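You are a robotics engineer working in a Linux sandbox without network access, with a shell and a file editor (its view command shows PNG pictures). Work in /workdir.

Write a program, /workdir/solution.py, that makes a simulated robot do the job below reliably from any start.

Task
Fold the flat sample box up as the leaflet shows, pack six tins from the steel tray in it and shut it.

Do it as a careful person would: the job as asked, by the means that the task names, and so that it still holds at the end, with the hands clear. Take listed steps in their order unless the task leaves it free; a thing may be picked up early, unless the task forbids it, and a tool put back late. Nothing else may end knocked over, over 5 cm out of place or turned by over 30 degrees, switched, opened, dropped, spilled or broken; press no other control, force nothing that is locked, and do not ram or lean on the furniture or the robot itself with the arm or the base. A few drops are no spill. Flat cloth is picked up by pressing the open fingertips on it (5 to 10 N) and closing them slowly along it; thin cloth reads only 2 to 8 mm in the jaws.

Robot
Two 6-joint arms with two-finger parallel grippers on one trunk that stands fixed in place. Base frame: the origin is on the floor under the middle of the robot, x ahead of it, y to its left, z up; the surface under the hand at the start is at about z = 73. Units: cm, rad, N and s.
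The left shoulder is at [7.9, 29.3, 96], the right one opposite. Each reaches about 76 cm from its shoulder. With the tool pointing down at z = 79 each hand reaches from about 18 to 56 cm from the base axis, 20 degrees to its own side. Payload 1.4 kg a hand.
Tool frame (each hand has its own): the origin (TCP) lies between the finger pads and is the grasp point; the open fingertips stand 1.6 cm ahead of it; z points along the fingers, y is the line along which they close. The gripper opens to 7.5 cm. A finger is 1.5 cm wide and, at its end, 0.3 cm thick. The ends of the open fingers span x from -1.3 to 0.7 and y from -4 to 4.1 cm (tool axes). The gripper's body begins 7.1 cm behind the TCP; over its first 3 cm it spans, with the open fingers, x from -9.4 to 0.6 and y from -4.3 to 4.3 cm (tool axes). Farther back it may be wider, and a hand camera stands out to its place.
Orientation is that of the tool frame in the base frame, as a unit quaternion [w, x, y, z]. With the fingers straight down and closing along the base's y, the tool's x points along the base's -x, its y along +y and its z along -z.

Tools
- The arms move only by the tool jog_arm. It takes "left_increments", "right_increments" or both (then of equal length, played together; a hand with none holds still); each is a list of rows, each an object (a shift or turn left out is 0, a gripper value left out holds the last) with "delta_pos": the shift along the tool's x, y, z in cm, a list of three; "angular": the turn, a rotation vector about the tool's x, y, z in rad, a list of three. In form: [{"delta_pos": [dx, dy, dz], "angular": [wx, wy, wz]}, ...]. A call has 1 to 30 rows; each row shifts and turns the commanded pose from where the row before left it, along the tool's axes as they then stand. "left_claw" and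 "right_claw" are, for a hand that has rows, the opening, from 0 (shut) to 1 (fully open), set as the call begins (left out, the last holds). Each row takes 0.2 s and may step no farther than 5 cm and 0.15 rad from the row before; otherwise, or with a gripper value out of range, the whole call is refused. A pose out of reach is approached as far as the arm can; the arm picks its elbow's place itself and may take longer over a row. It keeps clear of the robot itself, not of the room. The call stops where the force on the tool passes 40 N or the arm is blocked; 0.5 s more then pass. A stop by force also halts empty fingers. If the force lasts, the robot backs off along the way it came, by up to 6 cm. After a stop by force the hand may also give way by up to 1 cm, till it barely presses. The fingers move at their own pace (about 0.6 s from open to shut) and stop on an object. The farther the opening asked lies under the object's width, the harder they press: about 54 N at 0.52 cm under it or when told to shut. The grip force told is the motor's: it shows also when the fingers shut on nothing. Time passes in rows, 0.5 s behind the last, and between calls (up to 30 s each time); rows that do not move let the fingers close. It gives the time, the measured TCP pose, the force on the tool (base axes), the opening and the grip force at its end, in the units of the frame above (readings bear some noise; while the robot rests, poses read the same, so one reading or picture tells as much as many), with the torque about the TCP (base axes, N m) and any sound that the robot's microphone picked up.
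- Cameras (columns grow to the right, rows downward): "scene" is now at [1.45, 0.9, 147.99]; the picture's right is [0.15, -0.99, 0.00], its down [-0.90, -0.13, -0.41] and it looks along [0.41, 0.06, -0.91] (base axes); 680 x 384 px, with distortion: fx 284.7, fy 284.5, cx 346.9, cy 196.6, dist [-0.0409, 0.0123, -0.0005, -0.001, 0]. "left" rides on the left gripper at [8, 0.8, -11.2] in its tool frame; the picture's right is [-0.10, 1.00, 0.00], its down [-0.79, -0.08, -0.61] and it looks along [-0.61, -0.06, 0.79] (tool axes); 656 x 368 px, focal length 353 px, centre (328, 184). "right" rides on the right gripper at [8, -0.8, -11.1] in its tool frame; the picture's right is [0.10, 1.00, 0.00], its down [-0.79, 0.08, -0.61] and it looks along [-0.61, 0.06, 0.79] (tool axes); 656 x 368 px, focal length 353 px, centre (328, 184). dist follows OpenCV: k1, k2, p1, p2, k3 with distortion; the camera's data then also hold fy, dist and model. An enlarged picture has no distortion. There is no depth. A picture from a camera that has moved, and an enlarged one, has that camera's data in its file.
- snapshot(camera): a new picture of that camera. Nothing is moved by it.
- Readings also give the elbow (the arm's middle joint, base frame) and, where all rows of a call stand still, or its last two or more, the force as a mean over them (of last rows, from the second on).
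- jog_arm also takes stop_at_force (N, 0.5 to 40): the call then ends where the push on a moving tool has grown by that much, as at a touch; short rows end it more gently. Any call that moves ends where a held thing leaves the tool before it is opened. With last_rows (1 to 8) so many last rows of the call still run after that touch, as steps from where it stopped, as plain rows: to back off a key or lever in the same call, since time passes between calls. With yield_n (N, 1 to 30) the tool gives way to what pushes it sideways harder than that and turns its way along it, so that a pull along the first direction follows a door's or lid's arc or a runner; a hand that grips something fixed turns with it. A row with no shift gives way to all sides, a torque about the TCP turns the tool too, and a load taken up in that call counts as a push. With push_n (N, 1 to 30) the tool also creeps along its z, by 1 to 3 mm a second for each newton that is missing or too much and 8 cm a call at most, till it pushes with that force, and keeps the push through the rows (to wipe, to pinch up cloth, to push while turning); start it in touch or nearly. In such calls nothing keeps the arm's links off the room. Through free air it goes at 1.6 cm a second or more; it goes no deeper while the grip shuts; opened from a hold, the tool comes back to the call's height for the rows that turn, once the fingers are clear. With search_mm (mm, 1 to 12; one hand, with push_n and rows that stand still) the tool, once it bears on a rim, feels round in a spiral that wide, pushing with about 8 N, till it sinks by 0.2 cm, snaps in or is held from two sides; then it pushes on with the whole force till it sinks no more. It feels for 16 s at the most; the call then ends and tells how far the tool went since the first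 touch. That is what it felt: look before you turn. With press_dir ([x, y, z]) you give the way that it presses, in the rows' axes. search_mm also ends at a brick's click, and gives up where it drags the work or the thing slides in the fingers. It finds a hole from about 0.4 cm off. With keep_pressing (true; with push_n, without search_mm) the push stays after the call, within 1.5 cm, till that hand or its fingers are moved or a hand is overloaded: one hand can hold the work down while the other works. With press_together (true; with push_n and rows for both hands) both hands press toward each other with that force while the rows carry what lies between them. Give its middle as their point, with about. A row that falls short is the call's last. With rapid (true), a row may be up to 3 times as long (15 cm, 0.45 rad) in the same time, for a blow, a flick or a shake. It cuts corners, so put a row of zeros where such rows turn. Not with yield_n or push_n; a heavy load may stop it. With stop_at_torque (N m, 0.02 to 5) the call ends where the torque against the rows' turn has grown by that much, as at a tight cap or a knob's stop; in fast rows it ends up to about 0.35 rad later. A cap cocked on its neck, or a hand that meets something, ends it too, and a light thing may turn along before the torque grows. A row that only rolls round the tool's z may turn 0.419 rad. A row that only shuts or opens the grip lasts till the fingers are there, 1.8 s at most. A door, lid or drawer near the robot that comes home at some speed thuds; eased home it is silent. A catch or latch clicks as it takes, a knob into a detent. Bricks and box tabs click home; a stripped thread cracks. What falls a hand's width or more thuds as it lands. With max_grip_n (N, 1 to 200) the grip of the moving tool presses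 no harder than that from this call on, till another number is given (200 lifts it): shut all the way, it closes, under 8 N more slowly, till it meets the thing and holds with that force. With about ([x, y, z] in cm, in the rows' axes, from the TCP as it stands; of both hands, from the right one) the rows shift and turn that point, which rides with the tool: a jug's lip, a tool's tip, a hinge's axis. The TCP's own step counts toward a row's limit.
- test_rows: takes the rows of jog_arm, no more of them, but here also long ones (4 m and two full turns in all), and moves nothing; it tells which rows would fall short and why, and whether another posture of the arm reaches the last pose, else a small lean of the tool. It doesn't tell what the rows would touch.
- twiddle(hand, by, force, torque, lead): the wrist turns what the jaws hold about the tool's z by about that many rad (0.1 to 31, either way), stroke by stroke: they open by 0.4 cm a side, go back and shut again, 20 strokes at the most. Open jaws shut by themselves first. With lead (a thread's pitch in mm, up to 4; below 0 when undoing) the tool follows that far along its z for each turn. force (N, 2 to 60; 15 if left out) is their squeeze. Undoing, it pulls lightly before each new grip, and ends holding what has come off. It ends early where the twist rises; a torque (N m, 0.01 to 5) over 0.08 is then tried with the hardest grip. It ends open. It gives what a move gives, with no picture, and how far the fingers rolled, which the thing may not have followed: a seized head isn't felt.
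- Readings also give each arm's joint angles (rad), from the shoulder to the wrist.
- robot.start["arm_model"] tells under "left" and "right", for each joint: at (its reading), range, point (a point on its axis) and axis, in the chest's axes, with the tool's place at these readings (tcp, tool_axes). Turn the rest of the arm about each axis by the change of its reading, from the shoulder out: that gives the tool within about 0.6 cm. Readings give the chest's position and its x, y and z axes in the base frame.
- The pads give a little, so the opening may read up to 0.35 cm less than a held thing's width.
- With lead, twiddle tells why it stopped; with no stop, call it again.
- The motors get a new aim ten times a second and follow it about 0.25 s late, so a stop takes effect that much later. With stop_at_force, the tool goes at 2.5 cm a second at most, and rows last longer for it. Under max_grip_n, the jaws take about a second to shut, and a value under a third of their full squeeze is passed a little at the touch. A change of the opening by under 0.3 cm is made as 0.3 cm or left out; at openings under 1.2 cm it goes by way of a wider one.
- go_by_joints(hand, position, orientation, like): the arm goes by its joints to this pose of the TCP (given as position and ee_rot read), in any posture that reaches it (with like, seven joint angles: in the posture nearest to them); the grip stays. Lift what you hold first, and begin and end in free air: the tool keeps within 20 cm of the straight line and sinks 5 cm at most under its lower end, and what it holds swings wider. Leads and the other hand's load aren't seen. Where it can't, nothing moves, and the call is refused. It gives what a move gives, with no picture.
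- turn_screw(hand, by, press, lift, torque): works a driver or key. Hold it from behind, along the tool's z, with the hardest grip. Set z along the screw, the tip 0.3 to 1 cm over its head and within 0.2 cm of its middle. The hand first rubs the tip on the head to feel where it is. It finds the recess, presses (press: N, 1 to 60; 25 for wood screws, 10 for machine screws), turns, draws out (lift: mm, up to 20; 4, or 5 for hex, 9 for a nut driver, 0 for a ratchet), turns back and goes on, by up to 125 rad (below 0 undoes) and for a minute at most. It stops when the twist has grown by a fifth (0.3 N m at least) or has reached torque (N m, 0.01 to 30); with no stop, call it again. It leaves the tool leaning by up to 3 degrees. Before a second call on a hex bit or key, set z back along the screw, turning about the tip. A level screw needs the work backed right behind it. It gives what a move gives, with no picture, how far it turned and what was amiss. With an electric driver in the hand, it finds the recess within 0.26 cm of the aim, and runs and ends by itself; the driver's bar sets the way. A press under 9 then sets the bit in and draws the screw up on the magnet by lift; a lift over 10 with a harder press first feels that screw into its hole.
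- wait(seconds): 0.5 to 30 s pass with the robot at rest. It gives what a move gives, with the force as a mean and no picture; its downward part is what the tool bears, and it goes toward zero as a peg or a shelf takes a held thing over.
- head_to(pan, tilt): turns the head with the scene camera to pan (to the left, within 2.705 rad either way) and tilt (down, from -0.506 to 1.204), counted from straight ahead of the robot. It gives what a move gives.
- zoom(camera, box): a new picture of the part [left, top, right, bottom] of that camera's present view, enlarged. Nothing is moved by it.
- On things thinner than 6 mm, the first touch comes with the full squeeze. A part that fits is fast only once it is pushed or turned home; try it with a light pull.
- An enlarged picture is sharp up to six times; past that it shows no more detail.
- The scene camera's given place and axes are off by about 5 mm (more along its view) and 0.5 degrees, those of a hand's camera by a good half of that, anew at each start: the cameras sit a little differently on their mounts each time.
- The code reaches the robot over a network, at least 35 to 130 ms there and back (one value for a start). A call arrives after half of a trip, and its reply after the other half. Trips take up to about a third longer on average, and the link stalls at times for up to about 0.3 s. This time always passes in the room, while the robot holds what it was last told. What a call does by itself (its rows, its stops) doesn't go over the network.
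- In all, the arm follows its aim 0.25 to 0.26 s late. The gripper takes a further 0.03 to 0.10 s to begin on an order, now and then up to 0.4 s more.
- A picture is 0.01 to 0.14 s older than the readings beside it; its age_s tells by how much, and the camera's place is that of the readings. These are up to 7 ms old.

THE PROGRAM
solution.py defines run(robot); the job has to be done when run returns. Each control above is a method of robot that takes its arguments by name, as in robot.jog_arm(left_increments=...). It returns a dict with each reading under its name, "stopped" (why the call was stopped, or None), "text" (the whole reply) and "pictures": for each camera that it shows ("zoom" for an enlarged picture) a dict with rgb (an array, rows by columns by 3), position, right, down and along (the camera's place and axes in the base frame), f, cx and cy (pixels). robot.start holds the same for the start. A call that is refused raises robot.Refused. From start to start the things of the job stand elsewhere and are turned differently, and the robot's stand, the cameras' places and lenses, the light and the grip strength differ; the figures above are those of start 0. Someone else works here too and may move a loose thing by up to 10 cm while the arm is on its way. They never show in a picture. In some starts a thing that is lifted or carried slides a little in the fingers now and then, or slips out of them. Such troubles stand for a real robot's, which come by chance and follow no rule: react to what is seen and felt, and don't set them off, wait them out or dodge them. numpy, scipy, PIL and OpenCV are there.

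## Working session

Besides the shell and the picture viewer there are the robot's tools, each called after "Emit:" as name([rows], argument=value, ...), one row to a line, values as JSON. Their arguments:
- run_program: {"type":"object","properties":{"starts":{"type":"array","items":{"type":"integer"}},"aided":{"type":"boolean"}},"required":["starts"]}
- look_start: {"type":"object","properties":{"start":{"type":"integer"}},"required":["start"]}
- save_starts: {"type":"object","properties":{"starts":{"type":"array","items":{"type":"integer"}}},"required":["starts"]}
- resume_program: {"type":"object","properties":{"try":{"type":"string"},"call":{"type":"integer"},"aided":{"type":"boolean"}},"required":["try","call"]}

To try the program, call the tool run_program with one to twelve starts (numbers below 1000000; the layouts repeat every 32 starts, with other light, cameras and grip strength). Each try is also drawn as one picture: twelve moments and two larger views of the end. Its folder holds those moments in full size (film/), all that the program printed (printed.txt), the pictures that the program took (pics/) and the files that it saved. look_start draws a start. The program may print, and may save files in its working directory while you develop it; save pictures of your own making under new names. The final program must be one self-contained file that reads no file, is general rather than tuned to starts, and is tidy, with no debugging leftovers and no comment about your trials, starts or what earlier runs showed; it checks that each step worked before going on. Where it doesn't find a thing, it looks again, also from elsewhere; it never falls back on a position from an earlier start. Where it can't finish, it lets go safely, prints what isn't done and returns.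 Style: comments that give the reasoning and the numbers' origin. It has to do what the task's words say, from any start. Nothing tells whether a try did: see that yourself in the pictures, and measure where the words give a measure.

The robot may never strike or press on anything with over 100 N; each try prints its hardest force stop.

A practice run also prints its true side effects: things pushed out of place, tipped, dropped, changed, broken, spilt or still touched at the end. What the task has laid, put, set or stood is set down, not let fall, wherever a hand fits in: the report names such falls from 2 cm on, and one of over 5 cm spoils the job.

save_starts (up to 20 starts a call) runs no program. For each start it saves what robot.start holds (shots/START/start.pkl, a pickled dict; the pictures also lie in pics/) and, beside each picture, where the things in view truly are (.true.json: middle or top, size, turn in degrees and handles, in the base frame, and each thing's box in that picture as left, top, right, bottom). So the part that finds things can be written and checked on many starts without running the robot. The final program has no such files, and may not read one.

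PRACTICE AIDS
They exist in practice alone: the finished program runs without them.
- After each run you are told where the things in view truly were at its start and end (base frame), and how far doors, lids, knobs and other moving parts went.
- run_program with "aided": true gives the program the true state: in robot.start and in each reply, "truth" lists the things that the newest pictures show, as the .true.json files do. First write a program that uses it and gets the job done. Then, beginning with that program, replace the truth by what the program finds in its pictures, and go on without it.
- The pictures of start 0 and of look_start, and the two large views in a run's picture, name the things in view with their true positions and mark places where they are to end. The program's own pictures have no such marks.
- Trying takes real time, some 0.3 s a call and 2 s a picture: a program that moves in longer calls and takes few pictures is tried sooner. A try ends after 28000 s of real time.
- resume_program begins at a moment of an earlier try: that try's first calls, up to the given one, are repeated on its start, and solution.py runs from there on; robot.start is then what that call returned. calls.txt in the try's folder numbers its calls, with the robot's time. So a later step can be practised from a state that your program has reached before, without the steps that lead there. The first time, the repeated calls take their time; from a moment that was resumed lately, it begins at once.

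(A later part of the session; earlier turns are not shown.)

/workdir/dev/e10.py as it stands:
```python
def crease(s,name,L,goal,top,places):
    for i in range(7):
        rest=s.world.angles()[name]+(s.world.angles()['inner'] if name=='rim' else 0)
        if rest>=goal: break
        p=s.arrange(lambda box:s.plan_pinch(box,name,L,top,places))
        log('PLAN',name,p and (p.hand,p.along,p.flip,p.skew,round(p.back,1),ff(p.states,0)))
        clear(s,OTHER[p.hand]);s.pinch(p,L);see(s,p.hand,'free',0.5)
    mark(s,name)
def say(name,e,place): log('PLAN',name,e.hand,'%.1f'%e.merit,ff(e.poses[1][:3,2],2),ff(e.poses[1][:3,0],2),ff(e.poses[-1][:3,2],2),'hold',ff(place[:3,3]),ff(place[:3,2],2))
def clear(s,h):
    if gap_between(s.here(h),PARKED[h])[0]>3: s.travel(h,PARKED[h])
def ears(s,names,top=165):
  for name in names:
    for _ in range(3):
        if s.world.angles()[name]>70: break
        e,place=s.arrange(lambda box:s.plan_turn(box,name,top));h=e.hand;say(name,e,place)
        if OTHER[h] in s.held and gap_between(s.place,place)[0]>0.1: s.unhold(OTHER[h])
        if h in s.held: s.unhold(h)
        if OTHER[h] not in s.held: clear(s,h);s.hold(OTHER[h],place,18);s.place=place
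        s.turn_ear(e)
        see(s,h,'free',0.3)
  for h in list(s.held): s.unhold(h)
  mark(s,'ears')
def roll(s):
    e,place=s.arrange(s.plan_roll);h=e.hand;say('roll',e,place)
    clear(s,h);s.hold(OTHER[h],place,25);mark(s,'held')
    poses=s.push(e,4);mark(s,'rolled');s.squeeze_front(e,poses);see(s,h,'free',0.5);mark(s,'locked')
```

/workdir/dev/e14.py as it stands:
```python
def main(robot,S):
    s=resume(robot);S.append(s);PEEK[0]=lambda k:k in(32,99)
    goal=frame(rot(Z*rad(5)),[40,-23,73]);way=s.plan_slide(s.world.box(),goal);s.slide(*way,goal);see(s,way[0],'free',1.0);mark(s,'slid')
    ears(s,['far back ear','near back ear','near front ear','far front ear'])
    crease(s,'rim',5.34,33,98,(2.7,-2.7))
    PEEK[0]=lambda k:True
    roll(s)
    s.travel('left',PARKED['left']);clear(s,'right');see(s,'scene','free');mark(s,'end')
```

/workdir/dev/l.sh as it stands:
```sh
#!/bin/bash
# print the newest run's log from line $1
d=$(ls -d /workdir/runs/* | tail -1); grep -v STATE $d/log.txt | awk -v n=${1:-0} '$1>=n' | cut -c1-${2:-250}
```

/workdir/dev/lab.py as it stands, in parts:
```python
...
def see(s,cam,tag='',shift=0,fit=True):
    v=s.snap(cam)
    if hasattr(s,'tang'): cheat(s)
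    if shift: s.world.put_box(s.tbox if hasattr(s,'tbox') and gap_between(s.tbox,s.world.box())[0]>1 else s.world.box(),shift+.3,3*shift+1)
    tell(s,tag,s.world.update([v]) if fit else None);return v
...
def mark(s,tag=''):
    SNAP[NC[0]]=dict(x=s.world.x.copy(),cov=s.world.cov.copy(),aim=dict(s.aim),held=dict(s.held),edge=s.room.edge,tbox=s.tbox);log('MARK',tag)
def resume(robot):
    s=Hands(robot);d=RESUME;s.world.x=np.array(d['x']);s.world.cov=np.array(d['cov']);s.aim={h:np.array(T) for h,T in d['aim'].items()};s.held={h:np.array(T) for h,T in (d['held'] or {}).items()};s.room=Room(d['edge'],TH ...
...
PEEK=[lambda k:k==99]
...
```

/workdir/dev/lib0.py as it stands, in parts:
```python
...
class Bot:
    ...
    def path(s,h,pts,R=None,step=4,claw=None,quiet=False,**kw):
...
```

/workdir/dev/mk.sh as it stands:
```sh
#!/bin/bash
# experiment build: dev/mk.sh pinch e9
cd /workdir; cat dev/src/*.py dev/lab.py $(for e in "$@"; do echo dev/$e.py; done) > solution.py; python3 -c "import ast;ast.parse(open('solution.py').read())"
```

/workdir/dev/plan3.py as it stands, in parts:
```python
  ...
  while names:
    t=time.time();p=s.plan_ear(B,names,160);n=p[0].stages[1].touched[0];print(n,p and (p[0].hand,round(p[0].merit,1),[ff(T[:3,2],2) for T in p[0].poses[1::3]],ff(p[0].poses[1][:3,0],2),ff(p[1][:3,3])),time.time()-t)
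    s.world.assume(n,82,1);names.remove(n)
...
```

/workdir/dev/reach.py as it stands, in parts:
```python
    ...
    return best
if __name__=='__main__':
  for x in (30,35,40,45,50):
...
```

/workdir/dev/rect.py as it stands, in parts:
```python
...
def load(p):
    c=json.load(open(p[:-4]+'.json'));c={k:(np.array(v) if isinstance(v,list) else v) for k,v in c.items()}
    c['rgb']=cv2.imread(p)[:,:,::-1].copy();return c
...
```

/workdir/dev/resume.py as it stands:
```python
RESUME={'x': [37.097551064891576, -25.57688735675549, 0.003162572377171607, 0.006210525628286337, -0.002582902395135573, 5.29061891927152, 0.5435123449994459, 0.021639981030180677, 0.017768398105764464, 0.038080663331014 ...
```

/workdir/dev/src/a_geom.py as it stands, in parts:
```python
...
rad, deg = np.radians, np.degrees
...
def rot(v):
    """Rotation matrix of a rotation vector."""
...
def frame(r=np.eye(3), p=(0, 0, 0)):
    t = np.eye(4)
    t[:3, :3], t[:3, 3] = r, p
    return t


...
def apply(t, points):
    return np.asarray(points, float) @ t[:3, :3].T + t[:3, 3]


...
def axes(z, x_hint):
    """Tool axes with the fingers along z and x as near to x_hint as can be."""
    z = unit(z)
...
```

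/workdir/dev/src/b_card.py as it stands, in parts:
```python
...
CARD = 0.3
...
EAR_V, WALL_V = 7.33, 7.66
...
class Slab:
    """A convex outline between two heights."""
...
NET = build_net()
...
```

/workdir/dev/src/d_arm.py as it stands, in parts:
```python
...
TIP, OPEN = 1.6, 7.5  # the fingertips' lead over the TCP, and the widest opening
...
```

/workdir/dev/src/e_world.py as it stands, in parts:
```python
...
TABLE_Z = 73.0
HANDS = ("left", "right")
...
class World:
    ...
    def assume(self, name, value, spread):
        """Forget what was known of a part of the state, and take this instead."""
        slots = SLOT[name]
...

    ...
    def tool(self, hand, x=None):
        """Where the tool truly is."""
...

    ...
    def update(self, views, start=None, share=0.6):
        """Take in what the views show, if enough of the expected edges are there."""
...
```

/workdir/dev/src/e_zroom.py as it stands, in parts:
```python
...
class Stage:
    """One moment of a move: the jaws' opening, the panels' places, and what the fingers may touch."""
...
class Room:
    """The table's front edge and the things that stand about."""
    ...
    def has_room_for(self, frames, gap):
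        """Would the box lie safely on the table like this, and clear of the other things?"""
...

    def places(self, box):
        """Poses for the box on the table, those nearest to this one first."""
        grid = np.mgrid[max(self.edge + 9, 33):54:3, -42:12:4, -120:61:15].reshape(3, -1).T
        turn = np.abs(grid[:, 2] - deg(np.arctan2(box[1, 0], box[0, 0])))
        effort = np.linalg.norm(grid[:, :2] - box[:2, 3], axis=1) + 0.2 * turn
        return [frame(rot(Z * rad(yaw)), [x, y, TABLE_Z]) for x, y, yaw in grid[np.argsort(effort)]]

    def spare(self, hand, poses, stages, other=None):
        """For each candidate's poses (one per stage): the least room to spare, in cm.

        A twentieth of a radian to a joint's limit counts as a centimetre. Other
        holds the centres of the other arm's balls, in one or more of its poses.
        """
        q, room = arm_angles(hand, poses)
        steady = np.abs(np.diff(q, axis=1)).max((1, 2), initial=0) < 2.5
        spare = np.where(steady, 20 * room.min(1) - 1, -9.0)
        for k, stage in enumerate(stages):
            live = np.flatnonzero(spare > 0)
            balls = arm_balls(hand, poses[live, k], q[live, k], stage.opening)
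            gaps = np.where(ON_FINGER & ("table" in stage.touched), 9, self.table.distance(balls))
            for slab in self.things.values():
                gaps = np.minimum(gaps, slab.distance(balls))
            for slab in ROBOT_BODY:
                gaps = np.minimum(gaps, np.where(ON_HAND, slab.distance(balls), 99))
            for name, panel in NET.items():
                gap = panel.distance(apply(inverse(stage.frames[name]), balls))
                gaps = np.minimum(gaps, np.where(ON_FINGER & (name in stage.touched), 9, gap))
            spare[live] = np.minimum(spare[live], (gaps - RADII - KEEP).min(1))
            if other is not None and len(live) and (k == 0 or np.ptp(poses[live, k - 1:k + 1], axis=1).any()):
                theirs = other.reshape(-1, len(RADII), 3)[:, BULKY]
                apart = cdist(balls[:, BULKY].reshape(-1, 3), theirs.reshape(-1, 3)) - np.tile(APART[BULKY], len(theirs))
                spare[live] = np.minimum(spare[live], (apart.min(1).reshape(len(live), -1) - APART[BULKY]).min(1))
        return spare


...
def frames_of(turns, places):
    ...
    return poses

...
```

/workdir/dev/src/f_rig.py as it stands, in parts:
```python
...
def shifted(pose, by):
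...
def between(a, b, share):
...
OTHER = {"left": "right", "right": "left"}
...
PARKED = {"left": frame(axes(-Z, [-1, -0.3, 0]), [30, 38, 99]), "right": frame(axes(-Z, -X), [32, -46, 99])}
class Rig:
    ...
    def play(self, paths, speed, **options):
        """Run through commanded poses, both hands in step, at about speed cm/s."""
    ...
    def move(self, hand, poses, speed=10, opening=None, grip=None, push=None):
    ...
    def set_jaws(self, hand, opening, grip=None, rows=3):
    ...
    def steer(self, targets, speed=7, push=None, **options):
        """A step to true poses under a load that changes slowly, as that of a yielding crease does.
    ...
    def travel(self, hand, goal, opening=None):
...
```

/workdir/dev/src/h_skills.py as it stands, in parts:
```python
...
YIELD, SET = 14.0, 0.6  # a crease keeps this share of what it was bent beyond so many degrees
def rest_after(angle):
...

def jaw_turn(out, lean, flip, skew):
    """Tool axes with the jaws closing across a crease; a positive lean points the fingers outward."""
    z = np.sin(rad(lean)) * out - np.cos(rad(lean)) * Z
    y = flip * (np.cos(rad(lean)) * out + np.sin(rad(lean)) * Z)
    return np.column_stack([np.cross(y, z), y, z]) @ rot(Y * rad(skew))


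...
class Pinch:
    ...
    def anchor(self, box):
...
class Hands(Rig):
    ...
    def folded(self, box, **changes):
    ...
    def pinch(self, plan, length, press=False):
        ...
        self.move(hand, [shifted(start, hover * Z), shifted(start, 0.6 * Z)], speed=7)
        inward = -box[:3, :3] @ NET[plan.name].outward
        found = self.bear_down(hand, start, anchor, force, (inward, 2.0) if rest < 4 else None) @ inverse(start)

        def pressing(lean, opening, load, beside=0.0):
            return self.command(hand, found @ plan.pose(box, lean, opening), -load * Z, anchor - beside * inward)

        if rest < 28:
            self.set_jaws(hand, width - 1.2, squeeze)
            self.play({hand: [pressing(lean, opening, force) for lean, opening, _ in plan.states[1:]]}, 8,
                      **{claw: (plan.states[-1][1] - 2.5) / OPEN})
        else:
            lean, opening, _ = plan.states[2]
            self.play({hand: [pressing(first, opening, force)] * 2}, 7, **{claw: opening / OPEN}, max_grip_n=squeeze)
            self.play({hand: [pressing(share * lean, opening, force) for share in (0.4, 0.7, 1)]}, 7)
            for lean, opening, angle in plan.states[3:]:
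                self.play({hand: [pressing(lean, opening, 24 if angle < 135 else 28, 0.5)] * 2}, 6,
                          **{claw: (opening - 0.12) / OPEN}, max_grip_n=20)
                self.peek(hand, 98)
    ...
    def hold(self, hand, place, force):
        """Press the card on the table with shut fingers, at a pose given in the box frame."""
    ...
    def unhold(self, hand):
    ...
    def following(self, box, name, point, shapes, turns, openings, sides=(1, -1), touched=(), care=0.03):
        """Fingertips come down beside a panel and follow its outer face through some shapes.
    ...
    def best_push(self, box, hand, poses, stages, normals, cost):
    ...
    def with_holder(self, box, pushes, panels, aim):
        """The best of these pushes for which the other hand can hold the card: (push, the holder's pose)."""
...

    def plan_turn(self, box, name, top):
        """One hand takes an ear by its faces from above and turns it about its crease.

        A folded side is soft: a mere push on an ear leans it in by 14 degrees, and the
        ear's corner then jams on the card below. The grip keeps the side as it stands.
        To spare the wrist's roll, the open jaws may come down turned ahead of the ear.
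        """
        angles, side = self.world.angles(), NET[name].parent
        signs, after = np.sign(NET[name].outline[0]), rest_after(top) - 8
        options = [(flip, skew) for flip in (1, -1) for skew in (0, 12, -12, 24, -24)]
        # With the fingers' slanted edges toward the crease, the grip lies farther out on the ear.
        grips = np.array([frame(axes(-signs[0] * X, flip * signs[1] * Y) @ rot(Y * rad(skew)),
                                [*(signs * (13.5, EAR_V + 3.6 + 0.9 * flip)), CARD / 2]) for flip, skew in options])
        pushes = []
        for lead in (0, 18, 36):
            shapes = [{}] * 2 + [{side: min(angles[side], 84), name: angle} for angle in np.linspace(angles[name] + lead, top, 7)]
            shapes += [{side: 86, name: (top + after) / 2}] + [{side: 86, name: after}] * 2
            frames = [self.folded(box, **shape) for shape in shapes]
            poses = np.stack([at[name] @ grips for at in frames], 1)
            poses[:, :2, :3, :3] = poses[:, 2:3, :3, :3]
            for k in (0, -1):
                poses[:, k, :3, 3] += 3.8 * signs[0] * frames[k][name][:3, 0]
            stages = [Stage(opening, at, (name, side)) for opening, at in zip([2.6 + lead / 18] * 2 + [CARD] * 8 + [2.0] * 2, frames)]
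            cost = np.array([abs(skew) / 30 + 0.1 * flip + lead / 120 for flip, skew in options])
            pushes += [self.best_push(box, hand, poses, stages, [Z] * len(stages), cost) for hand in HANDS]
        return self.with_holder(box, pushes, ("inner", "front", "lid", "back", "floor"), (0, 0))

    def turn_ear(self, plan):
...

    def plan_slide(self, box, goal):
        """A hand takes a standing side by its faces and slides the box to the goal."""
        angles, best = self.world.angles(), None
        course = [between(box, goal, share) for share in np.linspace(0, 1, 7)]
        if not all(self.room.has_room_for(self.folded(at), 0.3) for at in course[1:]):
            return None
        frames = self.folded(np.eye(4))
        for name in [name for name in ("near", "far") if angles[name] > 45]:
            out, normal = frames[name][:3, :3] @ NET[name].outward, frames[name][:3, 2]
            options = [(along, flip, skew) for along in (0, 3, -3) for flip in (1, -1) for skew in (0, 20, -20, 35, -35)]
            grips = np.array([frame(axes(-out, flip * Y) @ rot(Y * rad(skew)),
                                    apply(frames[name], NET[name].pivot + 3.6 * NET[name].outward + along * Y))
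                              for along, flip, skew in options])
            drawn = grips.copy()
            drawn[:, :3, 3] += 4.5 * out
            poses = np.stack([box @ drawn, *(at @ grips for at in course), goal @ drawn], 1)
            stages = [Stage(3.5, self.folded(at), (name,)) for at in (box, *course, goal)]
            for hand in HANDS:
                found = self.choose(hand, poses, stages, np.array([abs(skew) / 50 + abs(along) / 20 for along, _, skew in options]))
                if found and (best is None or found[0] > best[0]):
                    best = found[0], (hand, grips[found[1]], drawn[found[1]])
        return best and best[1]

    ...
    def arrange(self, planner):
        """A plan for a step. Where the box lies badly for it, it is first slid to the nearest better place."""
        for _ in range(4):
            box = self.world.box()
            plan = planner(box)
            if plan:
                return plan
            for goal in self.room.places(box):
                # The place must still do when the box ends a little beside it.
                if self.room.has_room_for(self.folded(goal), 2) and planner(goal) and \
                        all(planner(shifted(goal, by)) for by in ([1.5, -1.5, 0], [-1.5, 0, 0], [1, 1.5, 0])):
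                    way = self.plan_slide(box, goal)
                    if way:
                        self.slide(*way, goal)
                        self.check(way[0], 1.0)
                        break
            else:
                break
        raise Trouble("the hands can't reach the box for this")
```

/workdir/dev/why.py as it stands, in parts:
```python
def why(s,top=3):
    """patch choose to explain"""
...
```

```bash
cd /workdir; dev/l.sh 354 170 | grep -v LOOK | awk '$1<=389 || ($1>=412 && $1<=440)' | sed "s/ front ear/F/g;s/ back ear/B/g"
```

```text
354 PLAN rim ('right', -2.7, 1, -12, np.float64(1.6), '2,7,10,12,7,27,22,7,40,32,6,53,42,6,65')
355 r tip -2.4,14.7,3.2 z 0.21,0.04,-0.98 e -0.3,0.0,0.3 F -1,-1,2 M -0.03,0.03,0.03 w 7.46 0
357 r tip -2.3,14.6,1.4 z 0.21,0.04,-0.98 e -0.3,-0.1,0.2 F -1,-1,3 M -0.02,-0.01,-0.01 w 7.46 0
358 r tip -2.5,14.6,0.8 z 0.21,0.04,-0.98 e -0.4,-0.1,0.3 F -4,-3,5 M -0.16,0.08,0.03 w 7.46 0
359 r tip -2.4,14.5,0.7 z 0.21,0.03,-0.98 e -0.4,-0.1,0.5 F -1,0,9 M -0.33,0.11,-0.01 w 7.46 0
360 r tip -2.8,14.5,0.3 z 0.19,0.03,-0.98 e 0.3,-0.5,1.1 F -0,-2,30 M -1.10,0.17,-0.01 w 7.46 0
361 r tip -2.8,14.7,0.4 z 0.20,0.04,-0.98 e 0.3,-0.4,1.1 F -0,-1,29 M -0.92,0.08,0.05 w 5.95 15
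362 r tip -2.6,13.0,1.9 z 0.20,0.64,-0.74 e 0.9,3.8,3.3 F -1,9,21 M -0.15,0.04,-0.03 w 5.15 7
363 PEEK 39.6,-23.8,3.0 {'inner': 18.7, 'rim': 36.4, 'nearF': 79.7, 'farF': 78.2, 'near': 80.0, 'far': 84.5, 'nearB': 82.6}
364 r tip -2.3,13.7,2.6 z 0.20,0.62,-0.75 e 0.2,1.3,1.3 F 0,2,4 M 0.09,0.05,-0.01 w 6.3 0
365 r tip -2.4,14.6,7.5 z 0.20,0.08,-0.98 e -0.4,-0.1,-0.1 F 0,1,-4 M 0.10,-0.02,-0.01 w 7.49 0
366 PLAN rim ('right', -2.7, 1, -12, np.float64(1.8), '2,7,17,12,7,34,22,6,48,32,6,61,42,6,74')
367 r tip -2.5,14.4,3.8 z 0.21,0.04,-0.98 e -0.4,-0.1,0.1 F 0,0,3 M 0.01,0.05,-0.07 w 7.49 0
369 r tip -2.4,14.4,1.5 z 0.21,0.04,-0.98 e -0.4,-0.1,0.3 F -0,0,2 M 0.02,0.06,-0.04 w 7.49 0
370 r tip -2.5,14.4,0.8 z 0.21,0.04,-0.98 e -0.4,-0.1,0.3 F -4,-2,6 M -0.21,0.07,-0.04 w 7.49 0
371 r tip -2.8,14.4,0.5 z 0.19,0.04,-0.98 e 0.3,-0.5,1.0 F -0,0,29 M -1.11,0.15,0.03 w 7.49 0
372 r tip -2.6,14.7,0.5 z 0.19,0.06,-0.98 e 0.4,-0.2,1.1 F -1,-1,27 M -0.88,0.08,0.03 w 5.89 13
373 r tip -2.6,12.5,1.8 z 0.20,0.63,-0.75 e 0.9,3.5,3.3 F -2,8,20 M -0.16,-0.08,-0.08 w 4.93 8
374 PEEK 39.5,-25.4,2.0 {'inner': 18.6, 'rim': 40.0, 'nearF': 79.7, 'farF': 78.1, 'near': 79.9, 'far': 84.5, 'nearB': 82.3}
375 r tip -2.4,13.1,2.4 z 0.20,0.61,-0.77 e 0.1,1.0,1.2 F 1,2,3 M 0.06,-0.00,0.02 w 6.08 0
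376 r tip -2.3,14.3,7.5 z 0.20,0.07,-0.98 e -0.3,-0.2,-0.1 F -0,0,-2 M 0.04,-0.04,-0.01 w 7.46 0
377 PLAN rim ('right', -2.7, 1, -12, np.float64(1.9), '2,7,19,12,7,37,22,6,51,32,6,64,42,6,77')
378 r tip -2.2,14.3,4.3 z 0.20,0.04,-0.98 e -0.2,-0.1,0.4 F -1,-0,3 M 0.04,0.06,-0.07 w 7.46 0
380 r tip -2.3,14.5,1.5 z 0.20,0.04,-0.98 e -0.2,0.0,0.3 F 1,0,3 M 0.02,0.05,0.02 w 7.46 0
381 r tip -2.3,14.4,0.8 z 0.20,0.04,-0.98 e -0.3,-0.1,0.3 F -0,0,4 M -0.10,0.06,-0.00 w 7.46 0
382 r tip -2.3,14.4,0.7 z 0.20,0.04,-0.98 e -0.3,-0.1,0.5 F -2,1,11 M -0.37,0.10,-0.05 w 7.46 0
383 r tip -2.6,14.4,0.5 z 0.20,0.04,-0.98 e 0.6,-0.5,1.1 F -1,-0,28 M -1.14,0.10,-0.06 w 7.46 0
384 r tip -2.6,14.7,0.5 z 0.19,0.05,-0.98 e 0.6,-0.2,1.1 F -1,-1,27 M -0.87,0.12,0.06 w 5.89 12
385 r tip -2.5,12.6,1.8 z 0.20,0.64,-0.74 e 0.8,3.6,3.3 F -0,7,19 M 0.10,0.01,0.08 w 4.74 6
386 PEEK 39.4,-26.9,2.0 {'inner': 20.7, 'rim': 40.7, 'nearF': 79.6, 'farF': 77.9, 'near': 79.9, 'far': 84.5, 'nearB': 82.1}
387 r tip -2.3,12.9,2.4 z 0.21,0.61,-0.76 e 0.1,0.9,1.1 F 1,2,2 M 0.08,0.01,0.00 w 5.86 0
388 r tip -2.5,14.4,7.5 z 0.19,0.07,-0.98 e -0.4,-0.1,-0.0 F 1,0,-3 M 0.05,-0.04,0.04 w 7.46 0
389 PLAN rim ('right', -2.7, 1, -12, np.float64(1.9), '2,7,21,12,7,39,22,6,52,32,6,66,42,6,80')
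412 PLAN rim ('right', -2.7, 1, 0, np.float64(2.1), '2,7,25,12,7,43,22,6,58,32,6,72,42,5,86')
413 r tip -3.0,14.2,4.4 z 0.00,0.04,-1.00 e -0.2,-0.0,0.3 F -4,-0,1 M -0.04,-0.02,-0.07 w 7.46 0
415 r tip -2.8,14.1,1.3 z 0.00,0.04,-1.00 e -0.2,-0.2,0.2 F 0,0,1 M -0.05,0.05,-0.02 w 7.46 0
416 r tip -2.8,14.1,0.6 z -0.00,0.03,-1.00 e -0.2,-0.2,0.3 F -4,-0,7 M -0.19,-0.06,-0.02 w 7.46 0
417 r tip -2.8,14.1,0.4 z -0.00,0.04,-1.00 e -1.4,-1.1,1.1 F -1,-0,26 M -1.04,0.10,-0.06 w 7.46 0
418 r tip -2.8,14.0,0.4 z 0.00,0.03,-1.00 e -1.5,-1.3,1.1 F -1,-1,27 M -1.02,0.13,-0.10 w 6.88 10
419 r tip -2.9,11.2,1.0 z 0.00,0.61,-0.80 e -1.3,2.6,2.7 F 0,-0,24 M -0.10,0.22,-0.13 w 2.82 0
420 PEEK 39.2,-30.3,1.0 {'inner': 23.2, 'rim': 93.3, 'nearF': 79.5, 'farF': 77.8, 'near': 79.8, 'far': 84.5, 'nearB': 81.8}
421 r tip -2.8,11.8,1.6 z -0.00,0.61,-0.79 e -0.4,0.7,1.0 F 2,-0,10 M -0.22,0.01,0.05 w 4.0 0
422 r tip -3.0,14.2,7.4 z -0.01,0.07,-1.00 e -0.3,-0.0,-0.0 F 4,0,-3 M 0.03,-0.01,0.06 w 7.49 0
423 MARK rim
423 PLAN roll left -1.5 0.21,-0.69,-0.69 0.98,0.15,0.15 0.21,-0.27,-0.94 hold -0.6,-4.8,1.9 0.00,-0.00,-1.00
424 r tip -0.8,-4.9,3.6 z -0.00,0.00,-1.00 e -0.3,-0.1,0.2 F -4,1,3 M 0.06,0.03,-0.02 w 4.51 0
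426 r tip -0.8,-4.9,1.0 z 0.00,0.00,-1.00 e -0.2,-0.1,0.2 F 1,0,1 M 0.03,0.07,0.00 w 2.69 0
427 r tip -0.8,-4.9,0.4 z -0.00,-0.00,-1.00 e -0.2,-0.2,0.2 F -2,-0,4 M 0.03,-0.01,-0.03 w 1.22 0
428 r tip -0.8,-5.0,0.3 z -0.00,-0.00,-1.00 e -0.2,-0.2,0.4 F -2,-0,9 M 0.05,-0.03,0.02 w 0.06 2
429 r tip -0.9,-4.9,0.2 z -0.00,-0.00,-1.00 e -1.2,-0.2,1.1 F 2,-1,25 M -0.00,0.16,-0.01 w 0.06 2
429 MARK held
430 l tip 0.0,16.7,8.1 z 0.21,-0.69,-0.69 e -0.0,0.0,0.0 F -1,3,1 M -0.04,-0.02,0.09 w 0.0 41
432 l tip 0.0,16.9,2.9 z 0.21,-0.69,-0.69 e 0.0,0.2,-0.2 F -4,4,4 M 0.05,0.03,0.08 w 0.0 40
433 l tip -0.1,12.7,5.6 z 0.19,-0.73,-0.65 e 0.2,0.5,-0.4 F -2,5,2 M -0.00,-0.02,-0.04 w 0.0 41
434 PEEK 39.2,-30.2,1.0 {'inner': 13.4, 'rim': 69.1, 'nearB': 81.8, 'front': 7.2, 'farB': 76.1, 'farF': 77.7, 'nearF': 79.4}
435 l tip -0.0,11.8,6.1 z 0.21,-0.69,-0.69 e 0.2,0.4,-0.4 F -1,5,-0 M -0.06,-0.03,-0.02 w 0.0 40
436 PEEK 39.2,-30.2,1.0 {'inner': 15.5, 'rim': 78.6, 'nearB': 81.8, 'front': 7.3, 'farB': 76.1, 'farF': 77.7, 'nearF': 79.4}
437 l tip -0.2,8.8,7.6 z 0.19,-0.68,-0.71 e -0.0,0.1,0.2 F -3,6,2 M -0.04,-0.03,-0.06 w 0.0 40
438 PEEK 39.2,-30.2,1.0 {'nearB': 81.8, 'inner': 8.9, 'farB': 76.1, 'rim': 45.2, 'nearF': 79.4, 'farF': 77.7}
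439 l tip -0.1,7.2,6.7 z 0.21,-0.59,-0.78 e -0.0,0.0,0.3 F -3,7,2 M -0.12,-0.01,-0.03 w 0.99 0
440 PEEK 39.2,-30.2,1.0 {'nearB': 81.8, 'inner': 8.9, 'farF': 77.7, 'nearF': 79.4, 'rim': 45.2, 'farB': 76.1}
```

```bash
cd /workdir
python3 - <<'EOF'
import re
p='/workdir/dev/src/h_skills.py';s=open(p).read()
a=s.index('    def plan_turn(self, box, name, top):');b=s.index('    def plan_slide(self, box, goal):')
new='''    def gripping(self, box, name, way, points, shapes, opening, touched=()):
        """A hand comes from a direction (of the flat net), takes a panel by its faces and leads it through shapes.

        Points gives the grip's place for each of the hand's two ways round. The
        first shape is the present one, the last but one is passed on the way
        back, and in the last the jaws let go. Gives the best plan for each hand.
        """
        options = [(flip, skew) for flip in (1, -1) for skew in (0, 12, -12, 24, -24)]
        grips = np.array([frame(axes(-way, flip * np.cross(Z, way)) @ rot(Y * rad(skew)), [*points[flip], CARD / 2])
                          for flip, skew in options])
        frames = [self.folded(box, **shape) for shape in shapes[:1] + shapes + shapes[-1:]]
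        poses = np.stack([at[name] @ grips for at in frames], 1)
        poses[:, :2, :3, :3] = poses[:, 2:3, :3, :3]
        for k in (0, -1):
            poses[:, k, :3, 3] += 4.2 * frames[k][name][:3, :3] @ way
        stages = [Stage(width, at, (name, NET[name].parent, *touched))
                  for width, at in zip([opening] * 2 + [CARD] * (len(shapes) - 2) + [2.0] * 2, frames)]
        cost = np.array([abs(skew) / 30 + opening / 7 for _, skew in options])
        return [self.best_push(box, hand, poses, stages, [Z] * len(stages), cost) for hand in HANDS]

    def turn(self, plan):
        hand = plan.hand
        self.travel(hand, self.world.box() @ plan.poses[0], plan.stages[0].opening)
        self.check(hand)
        poses = self.world.box() @ plan.poses
        self.move(hand, poses[:2], speed=7)
        self.move(hand, [between(poses[1], poses[2], share) for share in (0.25, 0.5, 0.75, 1, 1)], opening=0, grip=30)
        self.peek(hand, 30)
        self.move(hand, poses[3:-3], speed=8)
        self.peek(hand, 32)
        self.move(hand, poses[-3:-1], speed=10)
        self.set_jaws(hand, plan.stages[-1].opening, rows=2)
        self.move(hand, poses[-1], speed=10)

    def plan_ear(self, box, name, top):
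        """One hand takes an ear from above and turns it about its crease, while the other holds the card.

        A folded side is soft: a mere push on an ear leans it in by 14 degrees, and the
        ear's corner then jams on the card below. The grip keeps the side as it stands.
        To spare the wrist's roll, the open jaws may come down turned ahead of the ear.
        """
        angles, side = self.world.angles(), NET[name].parent
        signs, after = np.sign(NET[name].outline[0]), rest_after(top) - 8
        # With the fingers' slanted edges toward the crease, the grip lies farther out on the ear.
        points = {flip: signs * (13.5, EAR_V + 3.6 + 0.9 * flip * signs.prod()) for flip in (1, -1)}
        plans = []
        for lead in (0, 18, 36):
            shapes = [{}] + [{side: min(angles[side], 84), name: angle} for angle in np.linspace(angles[name] + lead, top, 7)]
            shapes += [{side: 86, name: (top + after) / 2}, {side: 86, name: after}]
            plans += self.gripping(box, name, signs[0] * X, points, shapes, 2.6 + lead / 18)
        return self.with_holder(box, plans, ("inner", "front", "lid", "back", "floor"), (0, 0))

    def plan_bend(self, box, top):
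        """One hand takes the inner wall and bends it over, while the table bears the foot of the leaning front wall."""
        angles = self.world.angles()
        front, rest = angles["front"], angles["rim"] + angles["inner"]
        low, after = min(front, 32), rest_after(top - YIELD)
        course = list(zip(np.linspace(front, low, 6), np.linspace(rest, top, 6))) + [(low + 4, (top + after) / 2), (front - 4, after)]
        plans = self.gripping(box, "inner", Y, dict.fromkeys((1, -1), (0, 16.8)), [{}] + [front_shape(*step) for step in course], 3.0)
        return max(filter(None, plans), key=lambda plan: plan.merit, default=None)

    def plan_scoop(self, box):
        """Shut fingers go under the inner wall's lifted edge and push the front wall upright by it.

        The front crease has the longest lever, so it yields while the others only spring by 30 degrees.
        """
        angles = self.world.angles()
        front, rest = angles["front"], angles["rim"] + angles["inner"]
        rising = [(angle, rest + 27) for angle in np.linspace(front + 8, 88, 5)]
        shapes = [{}] + [front_shape(*step) for step in rising + [(66, rest + 12), (40, rest - 4)]]
        options = [(first, last, flip, skew) for first in (-35, -45) for last in (-25, -35, -45) for flip in (1, -1) for skew in (0, 12, -12, 22, -22)]
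        turns = np.array([[jaw_turn(box[:3, 1], first + share * (last - first), flip, skew) for share in (0, 0, 0.25, 0.5, 0.75, 1, 1, 1)]
                          for first, last, flip, skew in options])
        poses, stages, normals, cost = self.following(box, "inner", (0, 16.7), shapes, turns, [0] * len(shapes), touched=("rim", "front"))
        cost += np.array([abs(skew) / 70 for *_, skew in options])
        return self.with_holder(box, [self.best_push(box, hand, poses, stages, normals[:-2], cost) for hand in HANDS], ("floor",), (0, -2))

    def plan_roll(self, box):
        """Open jaws go astride the front wall: one finger takes the inner wall over the ears and down, the other backs the wall."""
        # The front wall's angle, the bend at its top, the share left of the first lean, and the opening.
        course = [(64, 66, 1, 4.4), (75, 78, 1, 4.4), (80, 92, 0.9, 4.2), (85, 110, 0.65, 3.7), (88, 130, 0.3, 3.2), (90, 150, 0, 2.4)]
        shapes = [{}] + [front_shape(*step[:2]) for step in course]
        square = dict.fromkeys(("near", "far", "near front ear", "far front ear"), 90)
        for shape in shapes[-4:]:  # by then the wall's top has pressed the ears down
            shape.update(square)
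        options = [(first, last, skew) for first in (-42, -32) for last in (0, -7) for skew in (0, 12, -12, 22, -22)]
        cost = np.array([abs(first + 42) / 40 + abs(last) / 15 + abs(skew) / 70 for first, last, skew in options])
        done = self.folded(box, **front_shape(90, 180), **square)
        touched = ("front", "rim", "inner", "near front ear", "far front ear")
        pushes = []
        for flip in (1, -1):
            turns = np.array([[jaw_turn(box[:3, 1], last + step[2] * (first - last), flip, skew) for step in course[:1] + course]
                              for first, last, skew in options])
            poses, stages, normals, _ = self.following(box, "inner", (0, 15.9), shapes, turns, [step[3] for step in course[:1] + course], (-flip,), touched)
            shut = frames_of(turns[:, -1], apply(box, [0, 7.3, 1.4]) - TIP * turns[:, -1, :, 2])
            drawn = frames_of(turns[:, -1], shut[:, :3, 3] - 6 * turns[:, -1, :, 2])
            poses = np.concatenate([poses, shut[:, None], drawn[:, None]], 1)
            pushes += [self.best_push(box, hand, poses, stages + [Stage(1, done, touched), Stage(3, done, touched)], normals, cost) for hand in HANDS]
        return self.with_holder(box, pushes, ("floor",), (0, -2))

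    def push(self, push):
        """Run a push while the other hand holds the card, up to its last pose under load."""
        hand = push.hand
        self.travel(hand, self.world.box() @ push.poses[0], push.stages[0].opening)
        self.check(hand)
        box = self.world.box()
        poses, normals = box @ push.poses, push.normals @ box[:3, :3].T
        self.move(hand, poses[:2], speed=7)
        for k in range(2, len(normals)):
            for _ in range(2):
                self.steer({hand: poses[k]}, **{hand + "_claw": push.stages[k].opening / OPEN}, max_grip_n=30)
                lag = (apply(poses[k], TIP * Z) - apply(self.world.tool(hand), TIP * Z)) @ normals[k]
                if lag < (0.35 if k == len(normals) - 1 else 0.8):
                    break
            self.peek(hand, k)
        return poses

    def squeeze_front(self, hand, shut, drawn):
        """From the end of the roll, shut the jaws on the double wall so that its tabs go home."""
        self.unhold(OTHER[hand])
        self.peek(hand, 21)
        self.move(hand, [shut] * 6, speed=5, opening=0, grip=50)
        self.peek(hand, 22)
        self.set_jaws(hand, 3)
        self.peek(hand, 23)
        self.move(hand, drawn, speed=8)

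'''
s=s[:a]+new+s[b:]
s=s.replace('''def jaw_turn(out''','''def front_shape(front, bend):
    """The creases' angles for a bend at the front wall's top: its first crease takes most of it, up to a right angle."""
    inner = max(min(0.35 * bend, 21), bend - 92)
    return {"front": front, "rim": bend - inner, "inner": inner}


def jaw_turn(out''',1)
s=s.replace('''            self.set_jaws(hand, width - 1.2, squeeze)
            self.play({hand: [pressing(lean, opening, force) for lean, opening, _ in plan.states[1:]]}, 8,
                      **{claw: (plan.states[-1][1] - 2.5) / OPEN})''','''            # The first touch passes the limit by some 5 N, which would drag the anchor.
            self.set_jaws(hand, width - 1.2, squeeze if rest < 4 else 5)
            self.play({hand: [pressing(lean, opening, force) for lean, opening, _ in plan.states[1:]]}, 8,
                      **{claw: (plan.states[-1][1] - 2.5) / OPEN}, max_grip_n=squeeze)''')
open(p,'w').write(s)
EOF
python3 - <<'EOF'
p='/workdir/dev/e10.py';s=open(p).read()
s=s.replace('s.plan_turn(','s.plan_ear(').replace('s.turn_ear(','s.turn(')
s=s[:s.index('def roll(s):')]+'''def scoop(s):
    e,place=s.arrange(s.plan_scoop);h=e.hand;say('scoop',e,place)
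    clear(s,h);s.hold(OTHER[h],place,22)
    poses=s.push(e);s.move(h,[*poses[-2:],shifted(poses[-1],3*Z+s.world.box()[:3,1])]);see(s,h,'free',0.3);s.unhold(OTHER[h]);mark(s,'scooped')
def bend(s):
    e=s.arrange(lambda box:s.plan_bend(box,112));h=e.hand;say('bend',e,np.eye(4))
    clear(s,OTHER[h]);s.turn(e);see(s,h,'free',1.0);mark(s,'bent')
def roll(s):
    e,place=s.arrange(s.plan_roll);h=e.hand;say('roll',e,place)
    clear(s,h);s.hold(OTHER[h],place,22);mark(s,'held')
    poses=s.push(e);mark(s,'rolled');s.squeeze_front(h,*poses[-2:]);see(s,h,'free',0.5);mark(s,'locked')
'''
open(p,'w').write(s)
EOF
cat dev/plan5.py; cat dev/load.py; cat dev/res.py
```

```text
import sys;sys.path.insert(0,'dev')
from load import *
exec(open('dev/why.py').read());exec(open('dev/resume.py').read())
def ff(v,n=1): return ','.join('%.*f'%(n,x) for x in np.ravel(v))
class R: start=pickle.load(open('shots/10/start.pkl','rb'))
def rect(c,yaw,a,b): return [np.array(c)+rot(Z*rad(yaw))[:2,:2]@[i*a,j*b] for i,j in((1,1),(-1,1),(-1,-1),(1,-1))]
THINGS={'tray':Slab(rect([43,11.9],65,12,8),73,75.7),'leaflet':Slab(rect([68,-22],0,7,19),73,100)}
s=Hands(R);s.room=Room(25,THINGS);s.world.x=np.array(RESUME['x']);B=s.world.box();print(B[:3,3])
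for n in ['far back ear','near back ear','near front ear','far front ear']:
    p=s.plan_turn(B,n,165);print(n,p and (p[0].hand,p[0].merit,ff(p[1][:3,3])));s.world.assume(n,80,1)
for r in (0,10,20,30):
    s.world.assume('rim',r/2,1);s.world.assume('inner',r/2,1);p=s.plan_pinch(B,'rim',5.34,98,(2.7,-2.7));print(r,p and (p.hand,p.along,p.flip,p.skew,ff(p.states)))
s.world.assume('rim',19,1);s.world.assume('inner',19,1);why2(s,1);print(s.plan_roll(B))
import pickle,sys,glob,time,json
exec(''.join(open(f).read() for f in sorted(glob.glob('/workdir/dev/src/*.py'))))
np.set_printoptions(precision=2,suppress=True,linewidth=220)
def draw(w,view,x=None):
    im=np.clip(255*(view.rgb/255)**0.7,0,255).astype(np.uint8)[:,:,::-1].copy()
    idx,px,n=visible_cuts(view,w.camera(view,x),w.frames(x))
    o=find_edges(view,px,n,np.full(len(px),3.))
    for p,k in zip(px,o): cv2.circle(im,(int(round(p[0])),int(round(p[1]))),1,(0,0,255) if not abs(k)<1.5 else (255,255,0),-1)
    im[view.hidden>0]//=2
    return im
# python3 dev/res.py run call -> dev/resume.py
import pickle,sys,glob,numpy as np
d=pickle.load(open(glob.glob('/workdir/runs/%s*/snap.pkl'%sys.argv[1])[0],'rb'))[int(sys.argv[2])]
c=lambda v:v.tolist() if isinstance(v,np.ndarray) else {k:c(x) for k,x in v.items()} if isinstance(v,dict) else list(v) if isinstance(v,set) else v
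d=c(d);d['n']=int(sys.argv[2])
open('/workdir/dev/resume.py','w').write('RESUME=%r\n'%d)
```

```bash
cd /workdir; python3 dev/res.py 040 337; cat > dev/plan6.py <<'EOF'
import sys;sys.path.insert(0,'dev')
from load import *
exec(open('dev/why.py').read());exec(open('dev/resume.py').read())
def ff(v,n=1): return ','.join('%.*f'%(n,x) for x in np.ravel(v))
class R: start=pickle.load(open('shots/10/start.pkl','rb'))
def rect(c,yaw,a,b): return [np.array(c)+rot(Z*rad(yaw))[:2,:2]@[i*a,j*b] for i,j in((1,1),(-1,1),(-1,-1),(1,-1))]
THINGS={'tray':Slab(rect([43,11.9],65,12,8),73,75.7),'leaflet':Slab(rect([68,-22],0,7,19),73,100)}
s=Hands(R);s.room=Room(25,THINGS);s.world.x=np.array(RESUME['x'])
def put(**a):
    for k,v in a.items(): s.world.assume(k,v,1)
def d(p):
    if not p: return None
    e,pl=p if isinstance(p,tuple) else (p,np.eye(4))
    return e.hand[0],round(e.merit,1),ff(e.poses[1][:3,2],1),ff(e.poses[-2][:3,2],1),ff(pl[:3,3],0)
if __name__=='__main__':
  for x,y,yaw in ((39.6,-23.5,3),(39.6,-27,3),(40,-18,10),(44,-23,10)):
    B=frame(rot(Z*rad(yaw)),[x,y,73]);print(x,y,yaw)
    t=time.time();put(front=0,rim=13,inner=4);print(' scoop',d(s.plan_scoop(B)),round(time.time()-t,1))
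    t=time.time();put(front=45,rim=14,inner=5);print(' bend',d(s.plan_bend(B,112)),round(time.time()-t,1))
    t=time.time();put(front=42,rim=40,inner=7);print(' roll',d(s.plan_roll(B)),round(time.time()-t,1))
EOF
python3 dev/plan6.py
```

```text
39.6 -23.5 3
 scoop ('l', np.float64(-0.7), '0.2,-0.6,-0.8', '0.2,-0.6,-0.8', '-1,-5,2') 0.7
 bend ('r', np.float64(0.5), '0.0,-0.4,-0.9', '-0.0,0.0,-1.0', '0,0,0') 0.0
 roll ('l', np.float64(-0.4), '0.4,-0.6,-0.7', '0.4,-0.1,-0.9', '0,-5,2') 0.6
39.6 -27 3
 scoop ('l', np.float64(-0.3), '0.0,-0.6,-0.8', '0.0,-0.6,-0.8', '-1,-5,2') 0.5
 bend ('r', np.float64(0.5), '0.0,-0.4,-0.9', '-0.0,0.0,-1.0', '0,0,0') 0.0
 roll None 0.3
40 -18 10
 scoop None 0.1
 bend ('r', np.float64(0.1), '0.2,-0.4,-0.9', '0.2,0.0,-1.0', '0,0,0') 0.0
 roll ('l', np.float64(0.3), '0.2,-0.7,-0.7', '0.2,0.0,-1.0', '-3,-5,2') 2.1
44 -23 10
 scoop ('l', np.float64(-1.4), '0.2,-0.6,-0.8', '0.2,-0.7,-0.7', '-3,-5,2') 0.6
 bend ('r', np.float64(0.1), '0.0,-0.4,-0.9', '-0.0,0.0,-1.0', '0,0,0') 0.0
 roll ('l', np.float64(-0.8), '0.2,-0.7,-0.7', '0.2,-0.1,-1.0', '0,-5,2') 0.4
```

```bash
cd /workdir; python3 - <<'EOF'
p='/workdir/dev/src/e_zroom.py';s=open(p).read()
a=s.index('    def places(self, box):');b=s.index('    def spare(self')
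s=s[:a]+'''    def places(self):
        """Poses for the box on the table, beginning with the one in which both arms reach all of it."""
        grid = np.mgrid[36:51:2, -31:-8:2, -15:36:10].reshape(3, -1).T
        away = np.abs((grid - [40, -22.5, 6]) / [2, 2, 8]).sum(1)
        return [frame(rot(Z * rad(yaw)), [x, y, TABLE_Z]) for x, y, yaw in grid[np.argsort(away)]]

'''+s[b:]
open(p,'w').write(s)
p='/workdir/dev/src/h_skills.py';s=open(p).read()
a=s.index('            for goal in self.room.places(box):');b=s.index('                    way = self.plan_slide(box, goal)')
s=s[:a]+'''            for goal in self.room.places():
                if self.room.has_room_for(self.folded(goal), 0.5) and planner(goal):
'''+s[b:]
open(p,'w').write(s)
EOF
cat > dev/e14.py <<'EOF'
def main(robot,S):
    s=resume(robot);S.append(s);PEEK[0]=lambda k:k in(99,)
    crease(s,'rim',5.34,15,98,(2.7,-2.7))
    PEEK[0]=lambda k:True
    scoop(s);bend(s);roll(s)
    s.travel('left',PARKED['left']);clear(s,'right');see(s,'scene','free');mark(s,'end')
EOF
dev/mk.sh resume e10 e14
```

```text
(no output)
```

Emit:
resume_program(try="040_start10", call=337, aided=true)

```text
start 10: the program ran to its end; ended at 608 s after 99 calls; force stops 0; side effects: none; picture: runs/041_start10/film.png
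truly, at the start (base frame, cm): flat sample box middle [38.3, -23.4, 73.1], turned -177.0 degrees; tin middle [41.4, 8.4, 74.5], turned 61.0 degrees; flat sample box inside top [38.3, -23.5, 73.3], turned -177.0 degrees; tin middle [51.5, 12.2, 74.5], turned 38.0 degrees; tin middle [37.7, 18.5, 74.5], turned 130.0 degrees; tin middle [48.3, 5.3, 74.5], turned 15.0 degrees; tin middle [44.6, 15.3, 74.5], turned 84.0 degrees; tin middle [34.5, 11.6, 74.5], turned 107.0 degrees; flat sample box front wall middle [37.8, -13.3, 73.1], turned to -0.0 degrees (shut 90.0, open 0.0); flat sample box wall top middle [37.7, -10.5, 73.1], turned to -0.0 degrees (shut 90.0, open 0.0); flat sample box inner wall middle [37.5, -7.7, 73.1], turned to -0.0 degrees (shut 90.0, open 0.0); flat sample box right front ear middle [25.7, -13.8, 73.1], turned to -0.0 degrees (shut 90.0, open 0.0); flat sample box right side middle [26.2, -24.0, 73.1], turned to 0.0 degrees (shut 90.0, open 0.0); flat sample box left front ear middle [49.9, -12.5, 73.1], turned to -0.0 degrees (shut 90.0, open 0.0); flat sample box left side middle [50.4, -22.8, 73.1], turned to 0.0 degrees (shut 90.0, open 0.0); flat sample box back wall middle [38.8, -33.5, 73.1], turned to -0.0 degrees (shut 90.0, open 0.0)
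truly, at the end (base frame, cm): flat sample box middle [39.1, -25.1, 73.1], turned -177.0 degrees; tin middle [41.4, 8.4, 74.5], turned 61.0 degrees; flat sample box inside top [39.2, -25.3, 73.3], turned -177.0 degrees; tin middle [51.5, 12.2, 74.5], turned 38.0 degrees; tin middle [37.7, 18.5, 74.5], turned 130.0 degrees; tin middle [48.3, 5.3, 74.5], turned 15.0 degrees; tin middle [44.6, 15.3, 74.5], turned 84.0 degrees; tin middle [34.5, 11.6, 74.5], turned 107.0 degrees; flat sample box right lid wing middle [29.2, -45.7, 73.2], turned to 0.3 degrees (shut 90.0, open 0.0); flat sample box right back ear middle [32.6, -33.2, 75.7], turned to 82.0 degrees (shut 90.0, open 0.0); flat sample box lid middle [40.3, -44.8, 73.2], turned to -0.0 degrees (shut 90.0, open 0.0); flat sample box lid flap middle [40.8, -53.9, 73.2], turned to -0.0 degrees (shut 90.0, open 0.0); flat sample box back wall middle [39.7, -35.2, 73.2], turned to 0.0 degrees (shut 90.0, open 0.0); flat sample box left back ear middle [46.6, -32.7, 75.7], turned to 76.2 degrees (shut 90.0, open 0.0); flat sample box right side middle [29.4, -25.7, 75.6], turned to 88.5 degrees (shut 90.0, open 0.0); flat sample box left lid wing middle [51.3, -44.5, 73.2], turned to 0.3 degrees (shut 90.0, open 0.0)
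truly, parts that move: flat sample box front wall turns from 90 (shut) to 0 (open) degrees: -0 at the start, -2.1 to 91.9 on the way, 89.7 at the end; flat sample box wall top turns from 90 (shut) to 0 (open) degrees: -0 at the start, -0.4 to 86.4 on the way, 72.9 at the end; flat sample box inner wall turns from 90 (shut) to 0 (open) degrees: -0 at the start, -0.1 to 107 on the way, 105.9 at the end; flat sample box right front ear turns from 90 (shut) to 0 (open) degrees: -0 at the start, -1.7 to 156.4 on the way, 89.6 at the end; flat sample box right side turns from 90 (shut) to 0 (open) degrees: 0 at the start, 0 to 88.5 on the way, 88.5 at the end; flat sample box left front ear turns from 90 (shut) to 0 (open) degrees: -0 at the start, -13.7 to 144.7 on the way, 89.6 at the end; flat sample box left side turns from 90 (shut) to 0 (open) degrees: 0 at the start, 0 to 88.5 on the way, 88.5 at the end; flat sample box back wall turns from 90 (shut) to 0 (open) degrees: -0 at the start, -1.5 to 0.5 on the way, 0 at the end
```

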